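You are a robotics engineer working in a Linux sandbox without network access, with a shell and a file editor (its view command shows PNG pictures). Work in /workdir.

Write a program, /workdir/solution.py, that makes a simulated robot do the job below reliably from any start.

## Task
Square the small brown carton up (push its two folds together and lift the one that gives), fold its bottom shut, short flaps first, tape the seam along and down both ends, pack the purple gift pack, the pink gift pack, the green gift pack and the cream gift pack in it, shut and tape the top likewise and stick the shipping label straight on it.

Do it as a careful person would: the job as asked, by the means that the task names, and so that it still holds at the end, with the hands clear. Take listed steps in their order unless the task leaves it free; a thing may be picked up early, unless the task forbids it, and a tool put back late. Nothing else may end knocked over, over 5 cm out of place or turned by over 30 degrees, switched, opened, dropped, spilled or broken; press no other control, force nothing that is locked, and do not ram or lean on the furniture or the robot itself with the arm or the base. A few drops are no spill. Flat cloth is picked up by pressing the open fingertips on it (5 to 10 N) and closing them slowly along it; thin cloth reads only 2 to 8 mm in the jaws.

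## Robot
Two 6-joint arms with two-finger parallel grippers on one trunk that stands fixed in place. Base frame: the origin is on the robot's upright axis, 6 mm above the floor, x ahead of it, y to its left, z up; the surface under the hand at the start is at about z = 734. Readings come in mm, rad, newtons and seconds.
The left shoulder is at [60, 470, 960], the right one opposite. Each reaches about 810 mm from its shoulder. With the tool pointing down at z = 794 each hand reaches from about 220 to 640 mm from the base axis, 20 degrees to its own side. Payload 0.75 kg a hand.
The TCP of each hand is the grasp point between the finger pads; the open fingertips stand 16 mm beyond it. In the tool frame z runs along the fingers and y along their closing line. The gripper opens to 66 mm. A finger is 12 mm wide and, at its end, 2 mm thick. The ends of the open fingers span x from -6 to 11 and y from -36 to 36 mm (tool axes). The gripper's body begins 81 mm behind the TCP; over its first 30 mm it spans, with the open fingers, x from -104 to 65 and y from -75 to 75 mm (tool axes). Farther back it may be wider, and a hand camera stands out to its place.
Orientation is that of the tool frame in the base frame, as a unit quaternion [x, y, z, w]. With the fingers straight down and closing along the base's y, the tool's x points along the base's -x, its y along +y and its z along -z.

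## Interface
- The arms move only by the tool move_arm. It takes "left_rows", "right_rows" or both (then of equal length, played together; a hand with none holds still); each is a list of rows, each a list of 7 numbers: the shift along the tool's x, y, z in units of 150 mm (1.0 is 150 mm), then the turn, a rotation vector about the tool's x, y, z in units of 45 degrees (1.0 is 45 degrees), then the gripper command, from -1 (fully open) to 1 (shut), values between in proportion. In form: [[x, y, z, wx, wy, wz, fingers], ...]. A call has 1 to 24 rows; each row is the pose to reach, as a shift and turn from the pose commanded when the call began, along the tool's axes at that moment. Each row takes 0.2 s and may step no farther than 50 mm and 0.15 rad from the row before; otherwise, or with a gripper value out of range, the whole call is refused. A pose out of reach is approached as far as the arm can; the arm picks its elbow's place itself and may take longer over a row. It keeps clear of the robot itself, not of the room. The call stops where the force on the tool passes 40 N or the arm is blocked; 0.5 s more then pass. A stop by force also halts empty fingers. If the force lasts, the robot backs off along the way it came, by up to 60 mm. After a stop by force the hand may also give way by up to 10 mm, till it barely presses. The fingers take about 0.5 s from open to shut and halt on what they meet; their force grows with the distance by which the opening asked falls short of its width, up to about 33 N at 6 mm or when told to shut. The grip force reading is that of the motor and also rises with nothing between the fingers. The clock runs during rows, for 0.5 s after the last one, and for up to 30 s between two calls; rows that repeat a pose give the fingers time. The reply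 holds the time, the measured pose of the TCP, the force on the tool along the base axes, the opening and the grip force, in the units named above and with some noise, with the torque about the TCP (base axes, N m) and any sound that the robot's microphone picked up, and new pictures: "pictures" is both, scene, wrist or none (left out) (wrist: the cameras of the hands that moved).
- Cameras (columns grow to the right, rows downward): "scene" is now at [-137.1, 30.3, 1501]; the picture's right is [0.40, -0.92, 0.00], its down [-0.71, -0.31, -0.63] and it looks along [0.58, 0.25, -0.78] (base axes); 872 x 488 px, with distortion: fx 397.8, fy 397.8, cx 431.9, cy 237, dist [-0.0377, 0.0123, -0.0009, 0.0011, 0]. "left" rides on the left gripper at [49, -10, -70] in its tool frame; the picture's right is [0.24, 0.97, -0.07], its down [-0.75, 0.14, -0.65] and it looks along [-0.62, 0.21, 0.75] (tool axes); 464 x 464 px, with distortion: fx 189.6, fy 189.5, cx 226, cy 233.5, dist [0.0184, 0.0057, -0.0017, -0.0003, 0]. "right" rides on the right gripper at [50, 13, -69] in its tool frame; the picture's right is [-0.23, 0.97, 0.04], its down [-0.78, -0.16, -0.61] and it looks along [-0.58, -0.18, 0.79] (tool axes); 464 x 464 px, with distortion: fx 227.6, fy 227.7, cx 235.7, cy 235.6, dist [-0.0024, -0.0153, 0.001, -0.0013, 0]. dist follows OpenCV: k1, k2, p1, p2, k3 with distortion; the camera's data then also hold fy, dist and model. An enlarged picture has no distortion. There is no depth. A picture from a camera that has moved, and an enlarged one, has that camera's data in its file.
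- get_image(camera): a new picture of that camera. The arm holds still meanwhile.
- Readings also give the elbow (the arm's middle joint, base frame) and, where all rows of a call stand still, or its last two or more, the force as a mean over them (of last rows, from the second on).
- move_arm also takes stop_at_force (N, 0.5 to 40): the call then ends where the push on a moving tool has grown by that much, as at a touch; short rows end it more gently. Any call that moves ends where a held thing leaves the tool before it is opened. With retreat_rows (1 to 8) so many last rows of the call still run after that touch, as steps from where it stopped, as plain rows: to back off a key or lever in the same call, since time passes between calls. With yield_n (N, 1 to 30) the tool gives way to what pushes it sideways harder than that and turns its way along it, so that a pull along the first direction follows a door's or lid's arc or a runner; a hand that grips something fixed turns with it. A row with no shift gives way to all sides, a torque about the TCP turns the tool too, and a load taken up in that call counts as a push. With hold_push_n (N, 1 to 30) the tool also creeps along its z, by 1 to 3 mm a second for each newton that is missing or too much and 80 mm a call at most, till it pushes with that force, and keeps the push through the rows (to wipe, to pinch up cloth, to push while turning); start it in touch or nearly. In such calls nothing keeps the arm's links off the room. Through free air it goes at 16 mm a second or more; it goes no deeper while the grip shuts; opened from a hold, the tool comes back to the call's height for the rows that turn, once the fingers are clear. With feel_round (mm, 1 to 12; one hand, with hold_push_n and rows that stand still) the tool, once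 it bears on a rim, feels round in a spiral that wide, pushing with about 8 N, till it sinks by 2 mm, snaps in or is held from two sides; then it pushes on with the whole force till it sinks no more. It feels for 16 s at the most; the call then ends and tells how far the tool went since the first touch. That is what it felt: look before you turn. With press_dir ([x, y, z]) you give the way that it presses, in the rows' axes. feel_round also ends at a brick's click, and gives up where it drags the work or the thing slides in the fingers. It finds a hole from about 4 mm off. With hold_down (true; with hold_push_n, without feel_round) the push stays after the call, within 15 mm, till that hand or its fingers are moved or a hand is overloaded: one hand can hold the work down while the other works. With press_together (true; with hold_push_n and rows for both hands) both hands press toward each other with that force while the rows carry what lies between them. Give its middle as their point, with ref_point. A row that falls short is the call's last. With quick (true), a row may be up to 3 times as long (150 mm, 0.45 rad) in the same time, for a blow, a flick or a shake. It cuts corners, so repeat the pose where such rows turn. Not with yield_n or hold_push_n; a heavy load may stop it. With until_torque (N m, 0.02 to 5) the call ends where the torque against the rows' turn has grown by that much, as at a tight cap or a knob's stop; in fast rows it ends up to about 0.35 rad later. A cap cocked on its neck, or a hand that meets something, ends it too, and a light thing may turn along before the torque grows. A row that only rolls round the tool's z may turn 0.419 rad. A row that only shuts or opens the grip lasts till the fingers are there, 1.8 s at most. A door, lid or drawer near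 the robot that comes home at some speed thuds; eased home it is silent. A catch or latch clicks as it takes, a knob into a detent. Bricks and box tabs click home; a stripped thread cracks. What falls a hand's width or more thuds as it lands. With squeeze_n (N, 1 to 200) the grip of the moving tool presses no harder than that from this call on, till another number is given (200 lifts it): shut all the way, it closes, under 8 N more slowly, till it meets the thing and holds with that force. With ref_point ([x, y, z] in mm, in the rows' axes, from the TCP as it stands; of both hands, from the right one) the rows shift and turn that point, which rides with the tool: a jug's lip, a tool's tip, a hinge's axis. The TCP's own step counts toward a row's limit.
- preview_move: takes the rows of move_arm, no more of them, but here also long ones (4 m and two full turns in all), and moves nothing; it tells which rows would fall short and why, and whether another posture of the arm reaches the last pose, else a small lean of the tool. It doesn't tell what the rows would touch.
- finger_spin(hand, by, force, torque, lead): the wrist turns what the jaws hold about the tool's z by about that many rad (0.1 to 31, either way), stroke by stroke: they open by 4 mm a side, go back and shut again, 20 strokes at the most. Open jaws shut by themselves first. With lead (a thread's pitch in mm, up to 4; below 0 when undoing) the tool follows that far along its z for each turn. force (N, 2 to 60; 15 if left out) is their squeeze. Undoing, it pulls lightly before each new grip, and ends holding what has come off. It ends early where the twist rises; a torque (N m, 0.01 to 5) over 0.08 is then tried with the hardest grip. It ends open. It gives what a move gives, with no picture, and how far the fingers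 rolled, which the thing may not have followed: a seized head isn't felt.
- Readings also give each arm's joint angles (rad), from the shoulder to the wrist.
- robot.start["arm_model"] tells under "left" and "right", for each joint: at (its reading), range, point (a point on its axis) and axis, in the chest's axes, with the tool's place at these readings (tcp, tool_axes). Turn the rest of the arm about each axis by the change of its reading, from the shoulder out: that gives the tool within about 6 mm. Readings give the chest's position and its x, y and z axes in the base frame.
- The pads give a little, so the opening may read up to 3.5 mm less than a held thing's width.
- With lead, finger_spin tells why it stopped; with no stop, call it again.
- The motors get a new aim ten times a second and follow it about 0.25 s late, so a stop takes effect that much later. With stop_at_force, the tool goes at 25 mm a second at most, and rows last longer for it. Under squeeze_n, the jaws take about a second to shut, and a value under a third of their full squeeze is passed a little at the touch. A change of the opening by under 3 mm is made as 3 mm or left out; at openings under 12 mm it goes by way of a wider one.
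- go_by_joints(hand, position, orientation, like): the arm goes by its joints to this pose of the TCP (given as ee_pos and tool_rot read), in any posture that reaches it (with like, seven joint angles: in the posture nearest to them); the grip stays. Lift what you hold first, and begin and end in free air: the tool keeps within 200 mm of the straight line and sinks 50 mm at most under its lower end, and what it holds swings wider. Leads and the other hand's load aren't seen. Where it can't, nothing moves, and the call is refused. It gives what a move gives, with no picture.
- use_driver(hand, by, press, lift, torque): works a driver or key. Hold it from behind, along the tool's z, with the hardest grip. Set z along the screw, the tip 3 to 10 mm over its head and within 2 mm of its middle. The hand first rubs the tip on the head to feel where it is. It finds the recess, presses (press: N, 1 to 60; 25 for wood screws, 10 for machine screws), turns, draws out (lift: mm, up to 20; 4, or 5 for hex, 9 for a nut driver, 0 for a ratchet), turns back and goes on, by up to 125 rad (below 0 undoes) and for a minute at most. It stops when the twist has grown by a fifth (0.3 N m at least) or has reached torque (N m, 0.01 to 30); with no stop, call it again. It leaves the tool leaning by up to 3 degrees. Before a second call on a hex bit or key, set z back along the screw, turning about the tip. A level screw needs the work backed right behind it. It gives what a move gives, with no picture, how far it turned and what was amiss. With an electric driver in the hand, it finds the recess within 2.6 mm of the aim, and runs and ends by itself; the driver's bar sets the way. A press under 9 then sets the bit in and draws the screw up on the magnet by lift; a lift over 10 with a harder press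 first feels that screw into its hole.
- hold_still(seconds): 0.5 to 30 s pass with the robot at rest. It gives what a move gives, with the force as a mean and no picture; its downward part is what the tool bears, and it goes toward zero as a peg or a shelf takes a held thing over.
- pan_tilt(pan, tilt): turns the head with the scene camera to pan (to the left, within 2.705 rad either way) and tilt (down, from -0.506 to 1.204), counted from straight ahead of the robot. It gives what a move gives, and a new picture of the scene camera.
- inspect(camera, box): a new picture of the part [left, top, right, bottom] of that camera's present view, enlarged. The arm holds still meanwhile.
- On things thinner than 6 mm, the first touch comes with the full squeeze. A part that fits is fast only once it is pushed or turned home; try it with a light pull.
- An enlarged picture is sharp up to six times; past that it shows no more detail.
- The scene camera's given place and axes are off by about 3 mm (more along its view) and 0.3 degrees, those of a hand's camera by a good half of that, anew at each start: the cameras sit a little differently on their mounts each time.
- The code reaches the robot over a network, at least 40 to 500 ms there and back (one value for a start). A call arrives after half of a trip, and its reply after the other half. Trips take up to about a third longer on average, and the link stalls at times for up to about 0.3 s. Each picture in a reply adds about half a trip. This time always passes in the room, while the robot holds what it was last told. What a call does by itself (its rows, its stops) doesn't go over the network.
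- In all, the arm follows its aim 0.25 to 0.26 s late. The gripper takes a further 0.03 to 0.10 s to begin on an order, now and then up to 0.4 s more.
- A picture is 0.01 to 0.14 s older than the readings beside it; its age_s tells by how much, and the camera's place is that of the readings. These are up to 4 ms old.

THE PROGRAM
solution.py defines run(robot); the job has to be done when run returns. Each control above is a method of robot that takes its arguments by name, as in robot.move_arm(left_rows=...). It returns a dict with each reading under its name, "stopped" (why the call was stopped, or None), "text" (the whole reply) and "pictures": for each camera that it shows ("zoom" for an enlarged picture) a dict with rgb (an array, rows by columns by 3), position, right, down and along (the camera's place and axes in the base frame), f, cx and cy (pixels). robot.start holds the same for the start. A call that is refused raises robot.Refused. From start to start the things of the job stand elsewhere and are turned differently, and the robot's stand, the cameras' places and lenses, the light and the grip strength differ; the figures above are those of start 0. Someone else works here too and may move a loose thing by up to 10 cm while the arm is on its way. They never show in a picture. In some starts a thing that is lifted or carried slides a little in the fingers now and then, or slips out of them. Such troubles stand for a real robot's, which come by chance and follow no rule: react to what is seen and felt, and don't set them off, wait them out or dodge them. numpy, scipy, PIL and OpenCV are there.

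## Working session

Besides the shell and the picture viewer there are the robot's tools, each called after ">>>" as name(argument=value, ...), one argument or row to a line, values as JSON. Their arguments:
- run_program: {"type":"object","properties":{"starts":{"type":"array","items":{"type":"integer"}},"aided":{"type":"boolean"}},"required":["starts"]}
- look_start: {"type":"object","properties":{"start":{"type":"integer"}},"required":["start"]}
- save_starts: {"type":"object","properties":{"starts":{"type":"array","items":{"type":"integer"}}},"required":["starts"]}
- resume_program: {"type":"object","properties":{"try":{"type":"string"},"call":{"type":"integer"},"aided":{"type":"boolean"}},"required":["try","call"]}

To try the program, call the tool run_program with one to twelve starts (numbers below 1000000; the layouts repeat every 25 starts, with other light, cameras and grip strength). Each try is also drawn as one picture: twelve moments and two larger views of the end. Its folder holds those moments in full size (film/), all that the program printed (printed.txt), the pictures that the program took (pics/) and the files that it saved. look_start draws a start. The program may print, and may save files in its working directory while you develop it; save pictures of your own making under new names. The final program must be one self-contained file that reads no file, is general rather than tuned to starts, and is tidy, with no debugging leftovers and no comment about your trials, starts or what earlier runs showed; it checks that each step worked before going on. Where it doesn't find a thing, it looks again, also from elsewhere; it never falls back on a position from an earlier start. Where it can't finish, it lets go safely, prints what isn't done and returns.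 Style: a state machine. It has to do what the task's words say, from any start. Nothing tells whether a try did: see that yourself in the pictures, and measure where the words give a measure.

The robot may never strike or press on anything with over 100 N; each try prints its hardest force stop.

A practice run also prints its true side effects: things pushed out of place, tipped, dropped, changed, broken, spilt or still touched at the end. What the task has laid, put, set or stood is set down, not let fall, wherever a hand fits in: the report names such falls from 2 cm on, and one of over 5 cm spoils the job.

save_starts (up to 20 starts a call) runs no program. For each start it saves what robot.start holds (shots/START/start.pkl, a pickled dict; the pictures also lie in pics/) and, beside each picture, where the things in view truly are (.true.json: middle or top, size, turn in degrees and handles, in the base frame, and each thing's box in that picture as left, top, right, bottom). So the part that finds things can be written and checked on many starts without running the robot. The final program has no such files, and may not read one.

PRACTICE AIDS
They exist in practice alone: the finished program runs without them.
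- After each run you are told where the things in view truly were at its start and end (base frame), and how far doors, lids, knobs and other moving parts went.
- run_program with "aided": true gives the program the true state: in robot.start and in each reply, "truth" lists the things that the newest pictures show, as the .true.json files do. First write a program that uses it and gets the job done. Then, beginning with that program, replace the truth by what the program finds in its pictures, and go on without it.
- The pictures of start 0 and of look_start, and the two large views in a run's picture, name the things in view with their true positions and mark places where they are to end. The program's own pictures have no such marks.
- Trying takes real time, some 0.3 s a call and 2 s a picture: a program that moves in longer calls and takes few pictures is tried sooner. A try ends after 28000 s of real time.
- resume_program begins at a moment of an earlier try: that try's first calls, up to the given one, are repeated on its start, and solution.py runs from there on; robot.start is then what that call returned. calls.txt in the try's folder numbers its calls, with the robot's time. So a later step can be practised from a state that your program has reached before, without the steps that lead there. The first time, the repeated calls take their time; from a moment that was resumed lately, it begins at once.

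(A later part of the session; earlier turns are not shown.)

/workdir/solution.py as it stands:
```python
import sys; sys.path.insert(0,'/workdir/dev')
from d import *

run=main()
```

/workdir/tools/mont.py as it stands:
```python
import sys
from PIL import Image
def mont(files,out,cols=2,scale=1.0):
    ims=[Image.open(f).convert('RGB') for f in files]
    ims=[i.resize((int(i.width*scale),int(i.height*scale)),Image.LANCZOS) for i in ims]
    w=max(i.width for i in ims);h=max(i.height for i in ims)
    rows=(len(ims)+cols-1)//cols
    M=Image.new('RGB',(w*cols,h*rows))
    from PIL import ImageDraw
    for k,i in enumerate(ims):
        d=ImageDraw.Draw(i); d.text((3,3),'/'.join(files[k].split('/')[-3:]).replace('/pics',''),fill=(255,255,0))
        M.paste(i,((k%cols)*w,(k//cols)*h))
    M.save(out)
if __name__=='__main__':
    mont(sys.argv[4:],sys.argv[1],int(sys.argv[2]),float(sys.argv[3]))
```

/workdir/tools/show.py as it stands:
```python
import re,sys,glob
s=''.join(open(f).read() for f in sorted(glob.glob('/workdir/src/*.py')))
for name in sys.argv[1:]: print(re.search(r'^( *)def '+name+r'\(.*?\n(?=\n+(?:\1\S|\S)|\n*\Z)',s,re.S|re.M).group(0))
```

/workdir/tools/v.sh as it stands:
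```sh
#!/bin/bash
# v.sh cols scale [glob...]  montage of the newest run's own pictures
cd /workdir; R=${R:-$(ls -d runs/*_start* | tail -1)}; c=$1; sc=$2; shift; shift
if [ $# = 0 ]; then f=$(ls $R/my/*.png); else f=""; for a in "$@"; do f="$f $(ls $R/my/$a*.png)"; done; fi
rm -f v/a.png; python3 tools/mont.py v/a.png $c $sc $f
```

View /workdir/runs/135_start86/film.png

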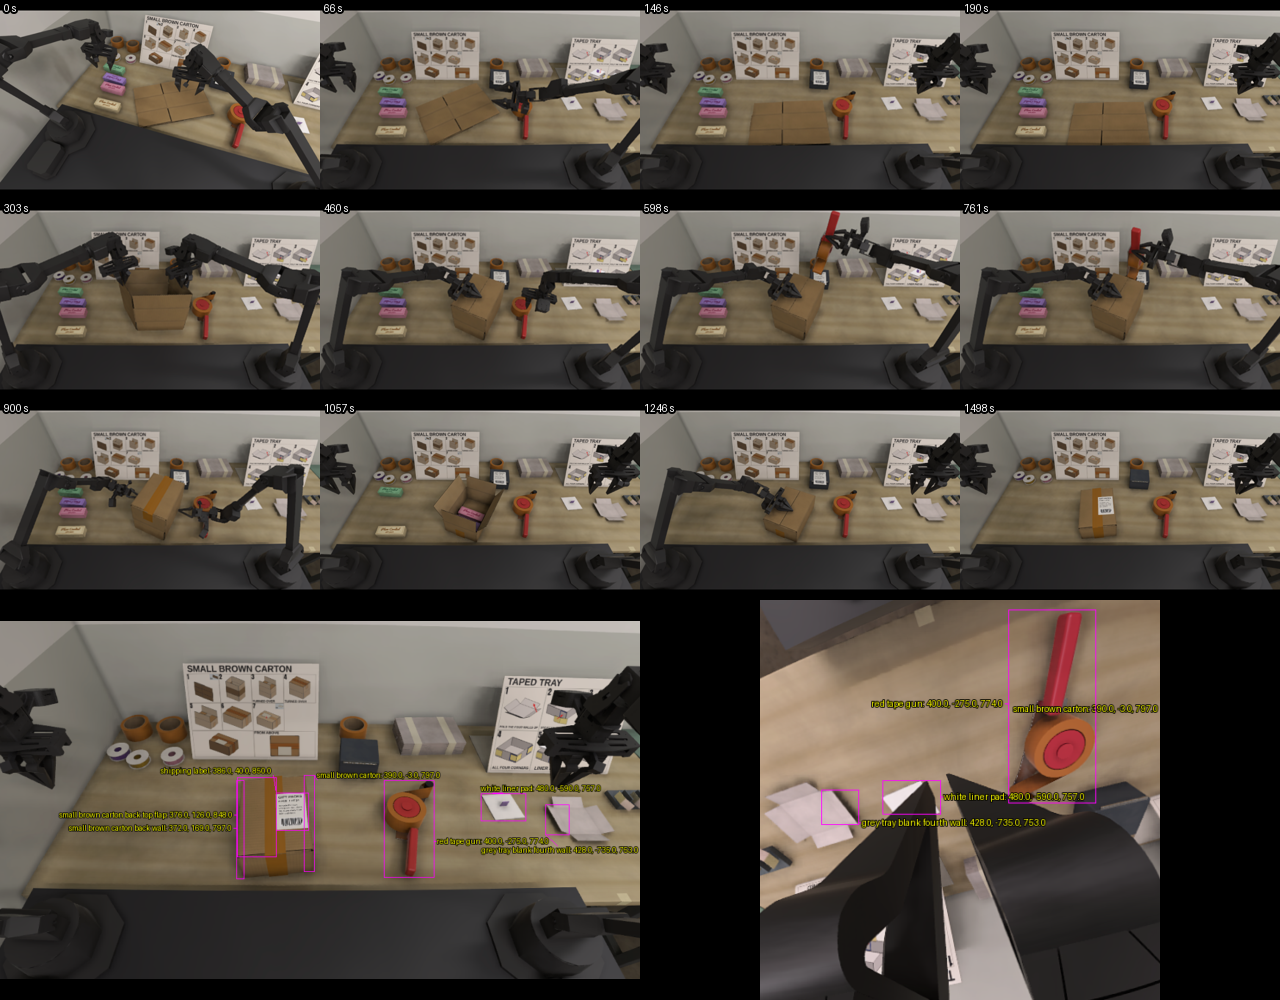

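```bash
cd /workdir && grep -E "gun|tape|lid" runs/135_start86/out.txt | cut -c1-230; grep -E "take_gun" runs/135_start85/out.txt | cut -c1-200; sed -n '/def hold_lid/,/def spread_flaps/p' src/g_job.py
```

```text
@46 clear_gun F0 1s #47g0.79 #48S0.84
@197 hold_lid F19 1s #210C0.66 [396,-27,882] yaw64.9 th88.1 [90,90,88,90]
take_gun: the tape gun sits askew in the hand
@210 take_gun F23 3s #211C0.69 [396,-27,881] yaw64.8 th88.0 [90,91,88,90] #213g0.79 #214S0.81 #218S0.34/0.80[1,0,0] #225H0.77[0,1,-7][0,-8,-3]
take_gun: the tape gun sits askew in the hand
@236 take_gun F19 2s #237C0.67 [396,-27,881] yaw64.8 th88.0 [90,91,88,90] #239g0.81 #240S0.85 #244S0.32/0.83[1,1,0] #251H0.81[1,-1,1][-1,-18,-3]
@262 take_gun F19 2s #263C0.67 [396,-27,881] yaw64.8 th88.0 [89,92,88,90] #265g0.80 #266S0.85 #270S0.33/0.79[0,0,0] #276H0.81[-1,0,3][1,-10,1] #277B-15,0.02
lay_tape: the tape did not take
@277 lay_tape F20 0s
@295 take_gun F20 2s #296C0.69 [396,-27,881] yaw64.9 th87.9 [89,92,88,90] #298g0.80 #299S0.85 #303S0.26/0.81[1,0,0] #309H0.77[1,0,2][0,-7,-2] #310B-7,0.01
lay_tape: the tape did not take
@310 lay_tape F20 0s
@328 take_gun F20 2s #329C0.68 [396,-27,881] yaw64.9 th88.0 [89,92,88,90] #331g0.79 #332S0.84 #336S0.33/0.82[1,0,0] #342H0.84[4,0,-1][1,-3,-1] #343B-14,0.92
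@343 lay_tape F21 0s
@364 put_gun_back F19 0s
@371 check_gun_back F7 1s #376g0.80 #377S0.83
@377 check_tape F11 1s #378C0.64 [397,-27,881] yaw64.9 th88.1 [90,90,88,87] #378C0.59 [397,-27,881] yaw64.9 th88.2 [90,89,28,65] #379C0.62 [396,-27,881] yaw65.0 th88.0 [89,90,87,86] #380T========= #381C0.64 [397,-27,881] yaw65.0 t
@537 hold_lid F20 1s #551C0.68 [382,15,799] yaw65.3 th90.9 [90,90,89,89]
@551 take_gun F21 2s #552C0.71 [383,15,799] yaw65.2 th91.1 [89,91,91,89] #554g0.80 #555S0.84 #559S0.33/0.80[1,0,0] #566H0.88[4,0,0][2,-3,-1] #567B-15,0.76
@567 lay_tape F19 0s
@585 put_gun_back F19 0s
@592 check_gun_back F6 1s #597g0.80 #598S0.84
@598 check_tape F12 1s #599C0.68 [383,15,799] yaw65.1 th91.2 [90,90,90,88] #599C0.35 [362,4,799] yaw64.6 th90.9 [90,90,48,50] #600C0.68 [383,15,799] yaw65.1 th91.3 [89,91,90,87] #601T========= #602C0.69 [383,15,799] yaw65.1 th91.2
take_gun: the tape gun sits askew in the hand
@184 take_gun F19 2s #185C0.62 [394,-28,882] yaw64.0 th88.6 [89,92,91,91] #187g0.75 #188S0.80 #192S0.31/0.86[0,0,0] #199H0.88[3,-1,-1][2,12,0]
@209 take_gun F19 2s #210C0.64 [394,-28,882] yaw64.0 th88.5 [89,92,88,91] #212g0.77 #213S0.80 #217S0.29/0.88[0,-1,0] #224H0.84[1,-1,-1][1,4,0] #225B5,0.70
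@437 take_gun F19 2s #438C0.71 [381,14,799] yaw65.0 th90.5 [89,91,90,89] #440g0.76 #441S0.80 #445S0.26/0.84[0,-1,0] #451H0.85[1,0,-2][2,4,0] #452B5,0.57
    def hold_lid(self):
        """The left hand folds its long flap and takes over the other one too."""
        rig, left, right = self.rig, self.left, self.right
        self.again = self.check_tape
        if self.bench.carton.tape:
            self.slide_carton(self.UPRIGHT if self.bench.carton.lower else self.BOTTOM_UP)
        carton = self.bench.carton
        outward = carton.frame.R[:, 0]
        steps = [(fold, 69, 55) for fold in np.linspace(min(38, carton.upper[3] - 12), 78, 6)]
        way = [carton.poke(fold, out, 30, slope) for fold, out, slope in (*steps, (84, 80, 60), (86, 100, 65), (93, 100, 65))]
        rig.fingers([left], SHUT)
        rig.begin(left, [way[0].shifted(50 * outward + 30 * Z), *way])
        rig.move({left: way[0]}, mm=15)
        rig.move({left: way[1:]}, mm=6)
        rig.press(left, 20)
        if right.pose.gap(carton.frame)[0] < 200:
            rig.move({right: right.pose.shifted(80 * Z - 120 * outward)})
        rig.park(right)
        if min(self.bench.see_carton(replace(carton, upper=(90,) * 4), loose=() if carton.tape else (2, 3)).upper[2:]) < 82:
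            raise Trouble("the long flaps are not down")
        return self.take_gun

    # ------------------------------------------------------------ taping

    def gun_way(self, gun):
        """The hand's way down to the lying gun and up with it, and the joints at both ends.

        Lifted level, the gun would turn in the fingers; so it is first rolled up on its roller's rim. Where the wrist
        needs it, the gun is swung round meanwhile, or even before, on the bench."""
        outward = unit((gun @ Gun.HANDLE - self.right.shoulder) * (X + Y))
        for early, lean, swing in itertools.product((0, 0.5, 1), range(2, 15, 2), (0, -20, -40, -60, -80, 25, 50, 75)):
            hand = (gun @ Gun.GRIP).turned(outward, lean, gun @ Gun.HANDLE)
            way = [hand.shifted(gun.R @ by) for by in ((-8, 0, 70), (-8, 0, 4), (0, 0, 0))]
            way += [hand.turned(Z, swing * early, gun.p)] if early else []
            way += [gun.turned(Z, swing * max(early, part)) @ Gun.GRIP.turned(X, roll, Gun.RIM).shifted(lift * Z)
                    for part, roll, lift in ((0.2, 28, 0), (0.5, 52, 0), (1, 58, 120))]
            first, last = (self.right.postures(pose)[1] for pose in (way[0], way[-1]))
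            if self.right.leeway(way, first) > 0.03 and self.right.leeway(way[:2:-1], last, straight=0.3) > 0:
                return way, first, last
        raise Trouble("the tape gun's place is out of reach")

    def grasp_gun(self):
        rig, bench, right = self.rig, self.bench, self.right
        rig.fingers([right], opening(50))
        bench.see_gun()
        rig.travel(right, self.gun_way(bench.gun)[1])
        gun = bench.still_there(right, Gun.SHAPE, bench.gun)
        way = self.gun_way(gun)[0]
        rig.move({right: way[1:3]}, mm=10)
        rig.settle({right: way[2]})
        rig.fingers([right], SHUT)
        if abs(right.width - 24) > 6:
            raise Trouble("the gun's handle is not between the fingers")
        self.gun_home, self.gun_place = self.gun_home or gun, self.gun_place or gun
        self.gun_grip, bench.gun = Gun.GRIP, None
        right.held = [solid for droop in (0, 28) for solid in moved(Gun.GRIP.turned(Y, -droop).inverse(), Gun.BULK)]
        right.load = 4.0
        rig.move({right: way[3:]}, mm=12, rad=0.08)

    def take_gun(self):
        """Bring the gun beside the carton, and measure how it sits in the hand and where the head sees its tape.

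        Where tape did not stick before, the next pass runs a little to one side."""
        right, self.again = self.right, self.check_tape
        self.check_unmoved(12)
        self.again = self.take_gun
        self.grasp_gun()
        self.rig.travel(right, right.postures(self.gun_hand(138, -150, 35, 80))[1])
        gun, share = find_held([self.eyes.wrist(right)], Gun.SHAPE, right.pose @ Gun.GRIP.inverse(), Gun.HANDLE, (4, 1, 4, 4, 10, 5))
        if share < 0.4 or (gun @ Gun.GRIP).gap(right.pose)[1] > 0.1 + 0.06 * self.setbacks(self.take_gun):
            raise Trouble("the tape gun sits askew in the hand")
        aside, plainness = find_band(self.eyes.close(moved(gun, Gun.BULK)), gun)
        aside = aside * (plainness > 0.2) + (0, 5, -5)[self.setbacks(self.lay_tape, self.check_tape) % 3]
        self.gun_grip = (gun @ Pose(aside * Z)).inverse() @ right.pose
        return self.lay_tape

    def gun_hand(self, x, y, z, slope, twist=0.0):
        """The hand with the gun's roller at a place in the seam's frame, and the handle at a slope.

        Twisted against the handle, the jaws give like a spring, which presses the roller on evenly."""
        gun = self.bench.carton.seam @ Pose.placing(Gun.ROLLER, (x, y, z), aim(-Y, x=X * cos(slope) - Z * sin(slope)))
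        return gun @ self.gun_grip.turned(Z, -twist, Gun.HANDLE)

    def roll(self, *steps, mm=4.0, onward=True):
        """Take the gun through these steps; gives what was heard."""
        self.rig.heard = ""
        way = [self.gun_hand(*step).shifted(self.gun_sag * Z) for step in steps]
        self.rig.move({self.right: way}, mm=mm, rad=min(0.08, mm / 100), onward=onward)
        return self.rig.heard

    def roller_height(self, hand):
        return (self.bench.carton.seam.inverse() @ hand @ self.gun_grip.inverse() @ Gun.ROLLER)[2]

    def lay_tape(self):
        """Roll the tape up the far end, along the seam and down the near end, and tip the gun to cut it.

        The jaws press hardest while they are being pried open, so on each face the twist grows; a weak grip needs more
        of it. How far the lid pries them tells the roller's true height."""
        rig, left, right = self.rig, self.left, self.right
        self.again, self.gun_sag, handle = self.take_gun, 0.0, right.width
        least = np.interp(right.squeeze, (21, 33), (15, 7)) + (0, 3, -1)[self.setbacks(self.check_tape) % 3]
        for twist in (least, least + 4):
            self.roll((162, -60, 6, 86), (160, 0, -34, 85), (158, 0, -60, 82), mm=12, onward=False)
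            self.gun_sag = self.roller_height(right.goal) - self.roller_height(right.pose)
            self.roll((124, 3, -58, 81), (121, 4, -56, 81, twist))
            if "rip" in self.roll((121, 2, -32, 79, twist + 1), (121, 1, -10, 74, twist + 2)):
                break
            self.roll((165, 0, -14, 80), (165, -60, 30, 85), mm=12)
        else:
            raise Trouble("the tape did not take")
        self.roll((121, 0, 6, 72, twist + 2), (124, -2, 15, 64), (110, -4, 12, 52), (104, -5, 0, 48, 3), (50, -6, 0, 45, 5))
        aside = self.bench.carton.poke(90, 36, 0, 65)
        rig.move({left: [left.pose.shifted(15 * Z), aside.shifted(15 * Z), aside.shifted(-3 * Z)]}, mm=8)
        rig.press(left, 20)
        self.roll((-40, -6, 0, 45, 9), (-95, -4, 0, 41, 11))
        higher = 8 - 7.6 * (right.width - handle) - self.roller_height(right.pose)
        self.gun_sag -= higher
        self.roll((-138, 0, 1, 37, 13), (-150, 0, -4, 32))
        self.gun_sag = self.roller_height(right.goal) - self.roller_height(right.pose) - higher
        self.roll((-128, 0, -12, 32), (-122, 0, -10, 33, -twist - 1))
        self.roll((-122, 0, -51, 33, -twist - 3))
        for slope in (44, 51, 58):
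            if "snap" in self.roll((-122, 0, -53, slope, -twist)):
                break
        self.roll((-160, 0, -50, 48, 2 - twist), (-178, 0, 10, 48, 2 - twist), mm=6)
        self.roll((-185, -30, 45, 60), (-120, -190, 60, 62), mm=12)
        return self.put_gun_back

    def lay_gun_down(self):
        rig, right = self.rig, self.right
        way, _, joints = self.gun_way(self.gun_place)
        rig.travel(right, joints)
        rig.move({right: way[:1:-1]}, mm=10, rad=0.08)
        right.held, right.load = [], 0.0
        rig.fingers([right], opening(40))
        rig.move({right: [way[1], way[0].shifted(40 * Z)]}, mm=20)
        self.bench.gun = self.gun_place

    def put_gun_back(self):
        self.again = self.check_gun_back
        if self.bench.carton.lower:
            self.gun_place = self.gun_home
        self.lay_gun_down()
        self.rig.move({self.left: [self.left.pose.shifted(40 * Z), self.left.pose.shifted(150 * (Y + Z))]})
        return self.check_gun_back

    def check_gun_back(self):
        self.rig.park(self.left, self.right)
        self.bench.see_gun()
        shift, angle = self.bench.gun.gap(self.gun_place)
        if shift > 35 or angle > 0.35:
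            self.grasp_gun()
            raise Trouble("the tape gun was not back in its place")
        return self.check_tape

    def check_tape(self):
        """The tape has to cover the whole seam and reach well down both ends."""
        bench = self.bench
        carton = bench.see_one_of((replace(bench.carton, upper=(90,) * 4, tape=(0, 0)), ()),
                                  (replace(bench.carton, upper=(90, 90, 50, 50), tape=()), (2, 3, 3)))
        view, down = self.eyes.close(carton.blocks()), range(12, 38, 5)
        seam = find_tape(view, carton.seam, range(-110, 111, 5)).all(1)
        if seam.mean() < 0.25:
            self.again = self.fold_top_short_flaps if carton.lower else self.turn_carton
            raise Trouble("no tape holds the long flaps down")
        carton = bench.see_carton(replace(carton, upper=(90,) * 4, tape=(0, 0)))
        near, far = (carton.seam @ Pose(123.5 * way * X, aim(way * X, x=-Z)) for way in (-1, 1))
        near = find_tape(view, near, down).any(1)
        far = find_tape(self.look(self.right, far @ (-90, -30, 110), far @ (25, 0, 0)), far, down).any(1)
        self.rig.park(self.right)
        self.again = self.hold_lid
        if seam.mean() < 0.92 or min(near.mean(), far.mean()) < 0.8:
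            raise Trouble(f"tape covers {seam.mean():.0%} of the seam, {near.mean():.0%} and {far.mean():.0%} of the ends")
        self.tick("shut and tape its top" if carton.lower else "shut and tape its bottom")
        return self.clear_feeder if carton.lower else self.flip_carton

    # ------------------------------------------------------------ packing

    def flip_carton(self):
        """Hold the carton between both hands' tips and roll it over. The right hand comes in askew, to clear the platform."""
        rig, bench = self.rig, self.bench
        self.slide_carton(self.BOTTOM_UP)
        carton, self.again = bench.carton, self.check_flipped
        askew = 8 + 5 * self.setbacks(self.flip_carton)

        def tip(side, out, lift, roll, frame=carton.frame):
            ahead = turn(Z, askew * (side < 0 and roll == 0)) @ (-side * X * cos(10) - Z * sin(10))
            axes = turn(ahead, -side * (roll + 55)) @ aim(ahead, x=Z)
            return frame @ Pose.placing(TIP, (side * (89 + out), 0, lift - 27), axes)

        bulk = [tip(side, out, -28, 180, Pose()) @ self.left.points(0) for side in (1, -1) for out in (-10, 20)]
        bulk.append(lattice([box((-89, 89), (-124, 124), (-120, -120))]))
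        there = bench.roomiest(carton.frame, [carton.frame.shifted(by) for by in grid(40, 50, 10)], np.concatenate(bulk))
        over = [(-17, 0, 0), *[(-17, 78, roll) for roll in range(0, 181, 45)], (-17, 30, 180, there), (-17, -31, 180, there)]
        rig.fingers(rig.arms, SHUT)
        for arm, way in self.both(tip, (50, 60, 0), *over).items():
            rig.begin(arm, way)
        rig.move(self.both(tip, (12, 0, 0)), mm=20)
        rig.settle({self.left: tip(1, 12, 0, 0), self.right: tip(-1, 12, 0, 0)}, 3)
        rig.move(self.both(tip, *over), mm=10, rad=0.1)
        bench.carton = replace(carton, frame=there)
        rig.move(self.both(tip, (15, -28, 180, there), (50, 100, 180, there)), mm=10)
        return self.check_flipped

    def check_flipped(self):
        bench, before = self.bench, self.bench.carton
        self.again = self.flip_carton
        self.rig.park(self.left, self.right)
        flipped = Carton(level(*before.frame.p[:2], bench.table + Carton.LID, before.frame.yaw), 180 - before.corner, lower=90.0)
        if not bench.see_one_of((flipped, ()), (before, ())).lower:
            raise Trouble("the carton has not turned over")
        return self.spread_flaps

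    def spread_flaps(self):
```

```bash
cd /workdir && python3 tools/show.py find_band find_tape; sed -n 104,116p src/d_things.py; for f in runs/1{29,33,34,35}_start*/out.txt; do echo -n "$(echo $f | grep -oE 'start[0-9]+' | cut -c6-):"; grep -oE "H0\.[0-9]+\[[-0-9,]*\]\[[-0-9,]*\] #[0-9]+B[-0-9,.]*" $f | sed -E 's/H0\.[0-9]+\[[-0-9,]*\]//; s/ #[0-9]+//' | tr '\n' ' '; echo -n "| "; done; R=runs/135_start86 tools/v.sh 4 0.8 276 277 310 343
```

```text
def find_band(view, gun):
    """How far along its roller's axis a held gun lies off, by the edges of its band of tape, and how plain these are."""
    spots = gun @ (np.linspace(0.6, 1, 9)[:, None, None] * Gun.ROLLER + np.arange(-50, 51)[:, None] * Z)
    warmth = view.at(view.pixels(spots))[..., 1:].sum(-1).mean(0)
    scores = np.correlate(warmth, np.repeat((-1, 1, 0, 1, -1), (8, 8, 33, 8, 8)) / 16)
    return scores.argmax() - len(scores) // 2, scores.max()

def find_tape(view, face, places):
    """For places along a face's x axis: whether there is tape to the left of it, and whether to the right."""
    spots = face @ np.array([[(x, y, 0) for y in (-60, 60, -7, 7)] for x in places], float)
    warmth = view.at(view.pixels(spots), cv2.GaussianBlur(view.tones, (0, 0), 1.5))[..., 1:].sum(-1)
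    card = np.median(warmth[:, :2], axis=0).max()
    return warmth[:, 2:] > card + 0.25

class Gun:
    """The tape gun's shape. Its frame lies amid the roll: x away from the handle, z up as it lies."""

    HEIGHT = 29.0
    ROLLER, RIM, HANDLE = vec(105.5, -60.5, 0), vec(105, -72, -27), vec(-75, -29, -1)
    SHAPE = [box((-189, -61), (-40, -18), (-15, 13)), *loop(circle((0, 0, 24), 54.0, 28)),
             *loop(circle((0, 0, 24), 37.7, 24)), *loop(circle(ROLLER + 25 * Z, 12.5, 8))]
    BULK = [box((-190, -60), (-41, -17), (-16, 16)), box((40, 105), (-60, -20), (-29, 26)), box((93, 118), (-73, -48), (-29, 26)),
            *(block(level(0, 0, 0, yaw), (108, 45, 58)) for yaw in (0, 45, 90, 135))]
    GRIP = Pose.placing((2, 0, 16), (-76, -29, -15), aim(X * sin(2) - Z * cos(2), y=-Y))
    RED = np.array([*circle((0, 0, 24), 24, 8), *[(x, -29, 15) for x in range(-180, -75, 14)]])


39:[0,4,-1]B9,0.79 [0,4,-1]B8,0.71 | 43:[1,4,0]B3,0.64 [0,3,0]B1,0.60 | 44:| 45:[1,2,-1]B1,0.88 [0,1,-1]B3,0.66 | 46:[1,2,0]B3,0.80 [1,2,0]B5,0.75 | 47:[1,2,0]B5,0.94 [1,2,0]B5,0.88 | 48:[0,4,-1]B-10,0.83 [0,3,-1]B-6,0.97 | 49:[1,2,0]B4,0.93 [0,1,0]B4,0.84 | 53:[-1,1,-1]B-4,0.78 [0,1,-1]B-3,0.66 | 54:[-1,-2,-2]B-12,0.63 [0,0,-1]B-5,0.74 | 55:[1,4,0]B5,0.82 [1,4,-1]B4,0.69 | 56:[1,2,-1]B2,0.87 [1,2,-1]B4,0.98 | 57:[0,3,-1]B-7,0.84 | 58:[1,3,-1]B-4,0.82 [1,4,0]B-3,0.59 | 59:[-1,3,-1]B0,0.65 [-1,2,-1]B-1,0.56 | 60:[0,0,-1]B-3,0.65 [0,0,0]B-1,0.52 | 61:[1,1,0]B2,0.75 [1,1,0]B3,0.63 | 62:[1,2,-1]B1,1.03 [1,2,-1]B4,1.04 | 63:[0,3,0]B5,1.06 [1,4,-1]B5,1.03 | 65:[0,3,-1]B2,0.78 [0,4,0]B2,0.67 | 57:[0,3,-1]B-6,0.86 [0,3,-1]B-7,0.70 | 64:[-1,-3,-2]B-5,0.86 [0,1,0]B7,0.77 | 66:[1,-2,0]B4,0.85 [1,0,0]B5,0.71 | 67:| 68:[1,3,0]B6,0.83 [1,3,0]B5,0.75 | 71:[1,4,0]B5,0.95 [1,4,0]B6,0.83 | 72:[0,2,0]B2,0.87 [0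,2,0]B1,0.82 | 73:[0,3,-1]B-1,1.02 [0,3,-1]B0,0.96 | 74:[1,4,-1]B3,1.00 [1,3,-1]B3,0.80 | 75:[0,1,0]B2,0.99 [0,1,0]B2,0.84 | 76:[1,2,0]B2,0.95 | 77:[1,2,-1]B-3,0.78 [-1,1,-1]B-2,0.62 | 67:[-1,-2,-1]B-3,0.73 [0,2,-1]B5,0.79 | 76:[0,2,0]B1,0.97 [0,2,0]B2,0.66 | 78:[0,4,0]B3,0.87 [0,3,0]B5,0.77 | 79:[-1,2,-2]B-6,0.60 [-1,4,-2]B-5,0.68 | 80:[2,4,0]B6,0.77 [1,3,-1]B6,0.66 | 81:[1,2,-1]B3,0.79 [1,2,-1]B5,0.90 | 82:[0,4,-1]B3,0.69 [-1,2,-1]B4,0.52 | 83:[0,3,-1]B-3,0.88 [0,3,-1]B-2,0.72 | 84:[1,5,-1]B0,0.72 [0,3,-1]B-4,0.62 | 85:[1,4,0]B5,0.70 [2,4,0]B5,0.57 | 86:[1,-10,1]B-15,0.02 [0,-7,-2]B-7,0.01 [1,-3,-1]B-14,0.92 [2,-3,-1]B-15,0.76 | 87:[0,2,-1]B3,0.85 [0,2,-1]B4,0.91 | 
```

```bash
cd /workdir && python3 tools/show.py find_band && cat tools/go.sh && cat tools/v.sh && wc -l src/*.py
```

```text
def find_band(view, gun):
    """How far along its roller's axis a held gun lies off, by the edges of its band of tape, and how plain these are."""
    spots = gun @ (np.linspace(0.6, 1, 9)[:, None, None] * Gun.ROLLER + np.arange(-50, 51)[:, None] * Z)
    warmth = view.at(view.pixels(spots))[..., 1:].sum(-1).mean(0)
    scores = np.correlate(warmth, np.repeat((-1, 1, 0, 1, -1), (8, 8, 33, 8, 8)) / 16)
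    return scores.argmax() - len(scores) // 2, scores.max()

#!/bin/bash
# go.sh "main args" ["extra code"]
printf "import sys; sys.path.insert(0,'/workdir/dev')\nfrom d import *\n%s\nrun=main(%s)\n" "$2" "$1" > /workdir/solution.py
#!/bin/bash
# v.sh cols scale [glob...]  montage of the newest run's own pictures
cd /workdir; R=${R:-$(ls -d runs/*_start* | tail -1)}; c=$1; sc=$2; shift; shift
if [ $# = 0 ]; then f=$(ls $R/my/*.png); else f=""; for a in "$@"; do f="$f $(ls $R/my/$a*.png)"; done; fi
rm -f v/a.png; python3 tools/mont.py v/a.png $c $sc $f
   169 src/a_geometry.py
   296 src/b_arms.py
   192 src/c_vision.py
   125 src/d_things.py
   290 src/e_finding.py
   134 src/f_bench.py
   919 src/g_job.py
  2125 total
```

View /workdir/v/a.png

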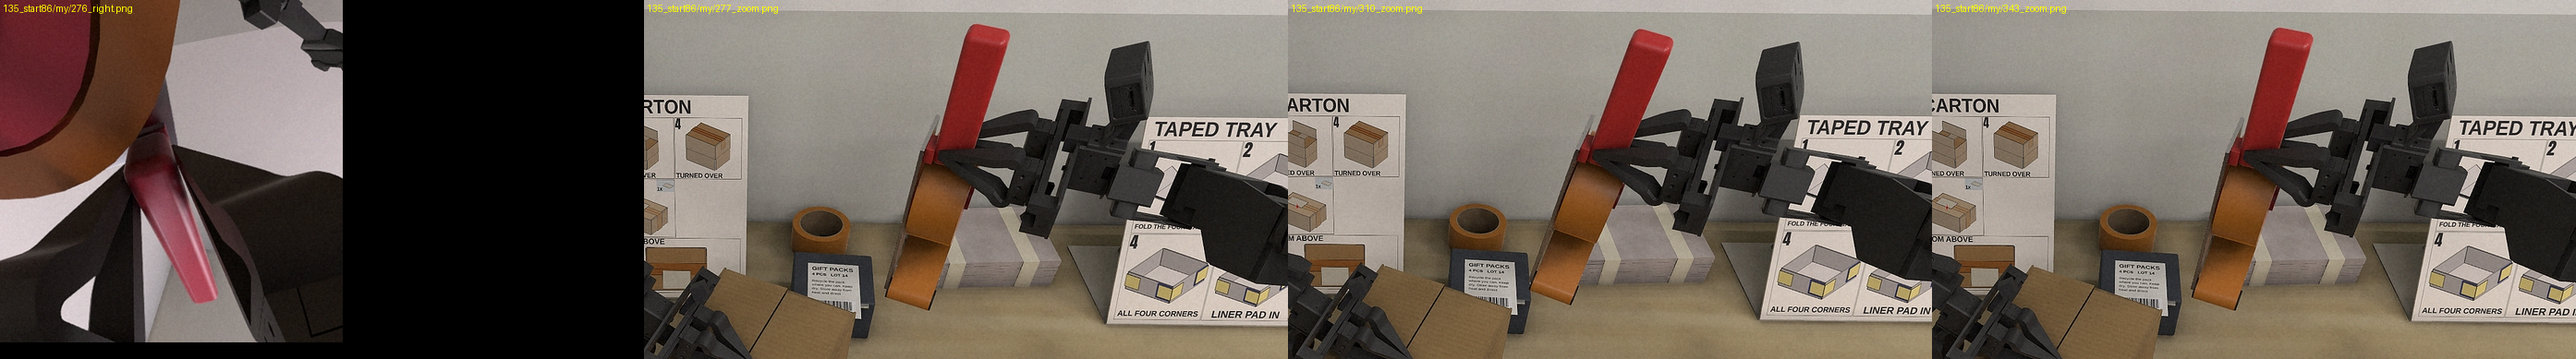

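```bash
cd /workdir && python3 tools/show.py take_gun lay_tape && grep -n "find_band" -r src tools dev | head -20 && ls tools
```

```text
    def take_gun(self):
        """Bring the gun beside the carton, and measure how it sits in the hand and where the head sees its tape.

        Where tape did not stick before, the next pass runs a little to one side."""
        right, self.again = self.right, self.check_tape
        self.check_unmoved(12)
        self.again = self.take_gun
        self.grasp_gun()
        self.rig.travel(right, right.postures(self.gun_hand(138, -150, 35, 80))[1])
        gun, share = find_held([self.eyes.wrist(right)], Gun.SHAPE, right.pose @ Gun.GRIP.inverse(), Gun.HANDLE, (4, 1, 4, 4, 10, 5))
        if share < 0.4 or (gun @ Gun.GRIP).gap(right.pose)[1] > 0.1 + 0.06 * self.setbacks(self.take_gun):
            raise Trouble("the tape gun sits askew in the hand")
        aside, plainness = find_band(self.eyes.close(moved(gun, Gun.BULK)), gun)
        aside = aside * (plainness > 0.2) + (0, 5, -5)[self.setbacks(self.lay_tape, self.check_tape) % 3]
        self.gun_grip = (gun @ Pose(aside * Z)).inverse() @ right.pose
        return self.lay_tape

    def lay_tape(self):
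        """Roll the tape up the far end, along the seam and down the near end, and tip the gun to cut it.

        The jaws press hardest while they are being pried open, so on each face the twist grows; a weak grip needs more
        of it. How far the lid pries them tells the roller's true height."""
        rig, left, right = self.rig, self.left, self.right
        self.again, self.gun_sag, handle = self.take_gun, 0.0, right.width
        least = np.interp(right.squeeze, (21, 33), (15, 7)) + (0, 3, -1)[self.setbacks(self.check_tape) % 3]
        for twist in (least, least + 4):
            self.roll((162, -60, 6, 86), (160, 0, -34, 85), (158, 0, -60, 82), mm=12, onward=False)
            self.gun_sag = self.roller_height(right.goal) - self.roller_height(right.pose)
            self.roll((124, 3, -58, 81), (121, 4, -56, 81, twist))
            if "rip" in self.roll((121, 2, -32, 79, twist + 1), (121, 1, -10, 74, twist + 2)):
                break
            self.roll((165, 0, -14, 80), (165, -60, 30, 85), mm=12)
        else:
            raise Trouble("the tape did not take")
        self.roll((121, 0, 6, 72, twist + 2), (124, -2, 15, 64), (110, -4, 12, 52), (104, -5, 0, 48, 3), (50, -6, 0, 45, 5))
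        aside = self.bench.carton.poke(90, 36, 0, 65)
        rig.move({left: [left.pose.shifted(15 * Z), aside.shifted(15 * Z), aside.shifted(-3 * Z)]}, mm=8)
        rig.press(left, 20)
        self.roll((-40, -6, 0, 45, 9), (-95, -4, 0, 41, 11))
        higher = 8 - 7.6 * (right.width - handle) - self.roller_height(right.pose)
        self.gun_sag -= higher
        self.roll((-138, 0, 1, 37, 13), (-150, 0, -4, 32))
        self.gun_sag = self.roller_height(right.goal) - self.roller_height(right.pose) - higher
        self.roll((-128, 0, -12, 32), (-122, 0, -10, 33, -twist - 1))
        self.roll((-122, 0, -51, 33, -twist - 3))
        for slope in (44, 51, 58):
            if "snap" in self.roll((-122, 0, -53, slope, -twist)):
                break
        self.roll((-160, 0, -50, 48, 2 - twist), (-178, 0, 10, 48, 2 - twist), mm=6)
        self.roll((-185, -30, 45, 60), (-120, -190, 60, 62), mm=12)
        return self.put_gun_back

src/g_job.py:565:        aside, plainness = find_band(self.eyes.close(moved(gun, Gun.BULK)), gun)
src/e_finding.py:184:def find_band(view, gun):
tools/dry2.py:43:    h.find_carton=lambda v,g,*a:(g,len(g.tape)+3*bool(g.lower)); h.find_band=lambda *a:(0,1); h.label_stands_out=lambda *a:0; h.find_stuck_label=lambda v,p:(p,1); h.find_tape=lambda v,f,p:np.ones((3,2),bool); View.unprinted=lambda v,p:v; h.slide=lambda v,s,f,*a:(f,1); h.find_held=lambda v,s,f,*a:(f,1); h.calibrate=lambda *a:({},np.zeros(3),1); h.camera_offset=lambda *a:np.zeros(3)
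dev/d.py:54:    wrap('find_band',lambda r,*a:f'B{r[0]},{r[1]:.2f}'); wrap('find_carton',cart); wrap('find_held',held)
arc.py
cal.py
cal2.py
cartons.py
cmdoff.py
dry.py
dry2.py
dryall.sh
dryjit.sh
drymore.py
ed.py
f.sh
finders.py
go.sh
gunmap.py
heldv.py
j.py
jitter.py
k.py
last.py
lay.py
mont.py
moved.py
o.sh
op.py
open.py
packall.py
packfit.py
packs.py
s.py
s.sh
show.py
slips.py
still.py
sur.py
sur2.py
taped.py
tapeoff.py
tones.py
tp.py
truepose.py
v.shgrep: dev/__pycache__/d.cpython-313.pyc: binary file matches
```

```bash
cd /workdir && cat dev/d.py
```

```text
"""harness for the real program: logs calls, pictures, fits and pickles the job at each state"""
import sys,time,copyreg,traceback; sys.path.insert(0,'/workdir/dev')
import h
from h import *
class Tap:
    def __init__(s,robot,n=0):
        s.r=robot; s.start=robot.start; s.Refused=robot.Refused; s.n=n; s.T={}; s.new={}; s.job=None; s.full=open('full.txt','w',buffering=1); os.makedirs('my',exist_ok=True); s.peak=0; s.pics=True
    def __reduce__(s): return (int,())
    def __getattr__(s,name):
        def f(**k):
            fr=[x for x in traceback.extract_stack() if x.filename.endswith('g_job.py')]
            r=getattr(s.r,name)(**k); s.n+=1; arms=s.job.rig.arms
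            if 'left_ee_pos' in r:
                for a in arms: a.read(r); s.peak=max(s.peak,np.linalg.norm(a.force))
            if r.get('pictures'): s.new={t['name']:t for t in r.get('truth') or []}; s.T.update(s.new)
            for n,c in r.get('pictures',{}).items() if s.pics else ():
                Image.fromarray(c['rgb']).save(f'my/{s.n:03d}_{n}.png',compress_level=1)
                json.dump({**{a:(b.tolist() if hasattr(b,'tolist') else b) for a,b in c.items() if a!='rgb'},'shift':s.job.eyes.shift.tolist(),'state':getattr(s.job.state,'__name__',''),'arms':{a.side:dict(p=a.reading.p.tolist(),R=a.reading.R.tolist(),q=a.joints.tolist(),w=a.width,off=a.camera_offset.tolist()) for a in arms},'truth':s.new},open(f'my/{s.n:03d}_{n}.json','w'))
            print(f"#{s.n} L{fr[-1].lineno if fr else 0} {name}",*[f"{a.side[0]} p{I(a.pose.p)} F{I(a.force)} w{a.width} s{a.squeeze:.0f} q{I(np.degrees(a.joints))}" for a in arms if a.side+'_rows' in k or k.get('hand')==a.side],file=s.full)
            if name not in('inspect','get_image'):
                ex=[l[:160] for l in r['text'].split('\n') if not l.startswith(('time_s','left_','right_','chest','head pan','left joints allow','right joints allow','stops so far'))]
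                if ex:
                    print('   !!',ex,file=s.full); ex=[l for l in ex if 'as much as was asked' not in l and not re.fullmatch('heard:( rip,?| snap,?)+',l)]
                    if ex: print(f'   #{s.n} L{fr[-1].lineno if fr else 0} !!',*[re.sub(r'\(the readings.*|; the commanded.*|, approached as far as the arm can','',l) for l in ex])
            if name=='go_by_joints': print(f'   #{s.n} swing')
            return r
        return f
NOTE=[]
def watch(tap):
    def wrap(name,fmt):
        f=getattr(h,name); f=getattr(f,'inner',f)
        def g(*a,**k):
            r=f(*a,**k)
            try: NOTE.append(f'#{tap.n}'+fmt(r,*a))
            except Exception as e: NOTE.append(f'#{tap.n}{name}?{type(e).__name__}')
            return r
        g.inner=f; setattr(h,name,g)
    def near(F):
        c=[(np.linalg.norm(F@o-vec(*t['centre'])),F@o-t['centre']) for n,t in tap.new.items() if 'centre' in t and 'goal' not in n for o in [vec(-37,-10,0) if 'gun' in n else vec(0,0,-t['size'][2]/2) if 'pack' in n else vec(0,0,0)]]
        c=[x for x in c if x[0]<60]
        return I(min(c,key=lambda x:x[0])[1]) if c else ''
    def cart(r,*a):
        o=f'C{r[1]:.2f} '+cstr(r[0])
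        if 'small brown carton' in tap.new:
            t=truecarton(tap.new,r[0]); e=np.abs(np.r_[r[0].frame.p-t.frame.p,2*wrapped(r[0].frame.yaw-t.frame.yaw),r[0].corner-t.corner,(vec(*r[0].upper)-t.upper)*.7])
            o=f'C{r[1]:.2f}'+(I(r[0].upper) if a[3] else '')+(f'th{t.corner:.0f}' if abs(t.corner-90)>4 else '')+(' ERR '+cstr(r[0],t) if e.max()>9 else '')
        return o
    def held(r,views,shape,frame,pivot,*a):
        d=frame.inverse()@r[0]; o=f'H{r[1]:.2f}{I(d@pivot-pivot)}{I(np.degrees(rotvec(d.R)))}'
        if len(shape)>1 and 'red tape gun' in tap.new: o+='rollerErr'+I(r[0]@Gun.ROLLER-truegun(tap.new['red tape gun'],r[0])@(Gun.ROLLER+(37,10,0)))
        return o+(near(r[0]) if len(shape)==1 else '')
    wrap('find_tape',lambda r,*a:'T'+''.join('.<>#'[a+2*b] for a,b in r).replace('#####','='))
    wrap('label_stands_out',lambda r,*a:f'X{r:.2f}'); wrap('find_stuck_label',lambda r,v,p:f'X{r[1]:.2f}{I((p.inverse()@r[0]).p)}yaw{(p.inverse()@r[0]).yaw:.1f}')
    wrap('find_band',lambda r,*a:f'B{r[0]},{r[1]:.2f}'); wrap('find_carton',cart); wrap('find_held',held)
    wrap('slide',lambda r,*a:f'S{r[1]:.2f}'+near(r[0]))
    wrap('find_tumbled_pack',lambda r,*a:f'TUMBLED{r[1]:.2f}{I(r[0].top.p)}{I(r[0].size)}')
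    st=getattr(Bench.still_there,'inner',Bench.still_there)
    def still(b,arm,shape,frame,**k):
        n=len(NOTE); r=None
        try: r=st(b,arm,shape,frame,**k); return r
        finally: NOTE[n:]=[NOTE[n+7]+'/'+max(NOTE[n:]).split('S')[1]+(I((frame.inverse()@r).p) if r else '')] if len(NOTE)>n+7 else NOTE[n:]
    still.inner=st; Bench.still_there=still
    wrap('find_lying_carton',lambda r,*a:f'Ly{r[2]:.2f} th{r[1]:.0f}'+near(r[0]))
    wrap('calibrate',lambda r,*a:f'cal{r[2]:.2f} '+' '.join(str(np.degrees(z)).replace('  ',' ') for z in r[0].values())+I(r[1]))
    for n in('find_flat_carton','find_pack','find_gun','find_label'): wrap(n,lambda r,*a,n=n:f'{n[5]}{r[0]:.2f}')
def states(run):
    Job.check_bottom_short_flaps=Job.fold_top_flaps=Job.survey
    return pickle.load(open(sorted(glob.glob(f'/workdir/runs/{run}*/job.pkl'))[0],'rb'))
def main(resume=None,until=None,hook=None):
    def run(robot):
        sys.stdout=open('out.txt','w',buffering=1); tap=Tap(robot,resume[1] if resume else 0); log={}
        if resume:
            log={k:v for k,v in states(resume[0]).items() if k<=tap.n}; job=pickle.loads(log[tap.n]); job.rig.robot=tap
        else: job=Job(tap)
        job.__dict__.setdefault('piles',[0.,0.]); job.bench.packs={c:p if isinstance(p,Pack) else Pack(p,job.bench.pack_size) for c,p in job.bench.packs.items()}
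        tap.job=job; watch(tap); job.bench.__dict__.setdefault('gape',2.0)
        try:
            if hook: hook(job)
            while True:
                w=job.eyes.wide
                if w: job.eyes.wide=copy.copy(w); job.eyes.wide.tones=None
                log[tap.n]=pickle.dumps(job); job.eyes.wide=w; pickle.dump(log,open('job.pkl','wb'))
                if not job.state or job.state.__name__==until or sum(job.failures.values())>getattr(job,'most',6): break
                n,name,t0=tap.n,job.state.__name__,time.process_time(); tap.peak=0; NOTE.clear()
                try: job.step()
                finally: print(f'@{n} {name} F{tap.peak:.0f} {time.process_time()-t0:.0f}s',*NOTE)
            print(f'@{tap.n} END',job.to_do[:1])
        except Exception: print(traceback.format_exc()[-900:])
    return run
def wristview(p):
    """the view that Eyes.wrist gave for a logged picture"""
    c=loadpic(p); side=p[:-4].split('_')[-1]; A=c['arms'][side]; arm=Arm(side,pickle.load(open('/workdir/shots/0/start.pkl','rb'))); arm.motors=np.array(A['q']); arm.width=A['w']
    return View(c,arm.pose@Pose(A['off'])@Pose(A['p'],A['R']).inverse(),arm.finger_blocks()),c,arm
```

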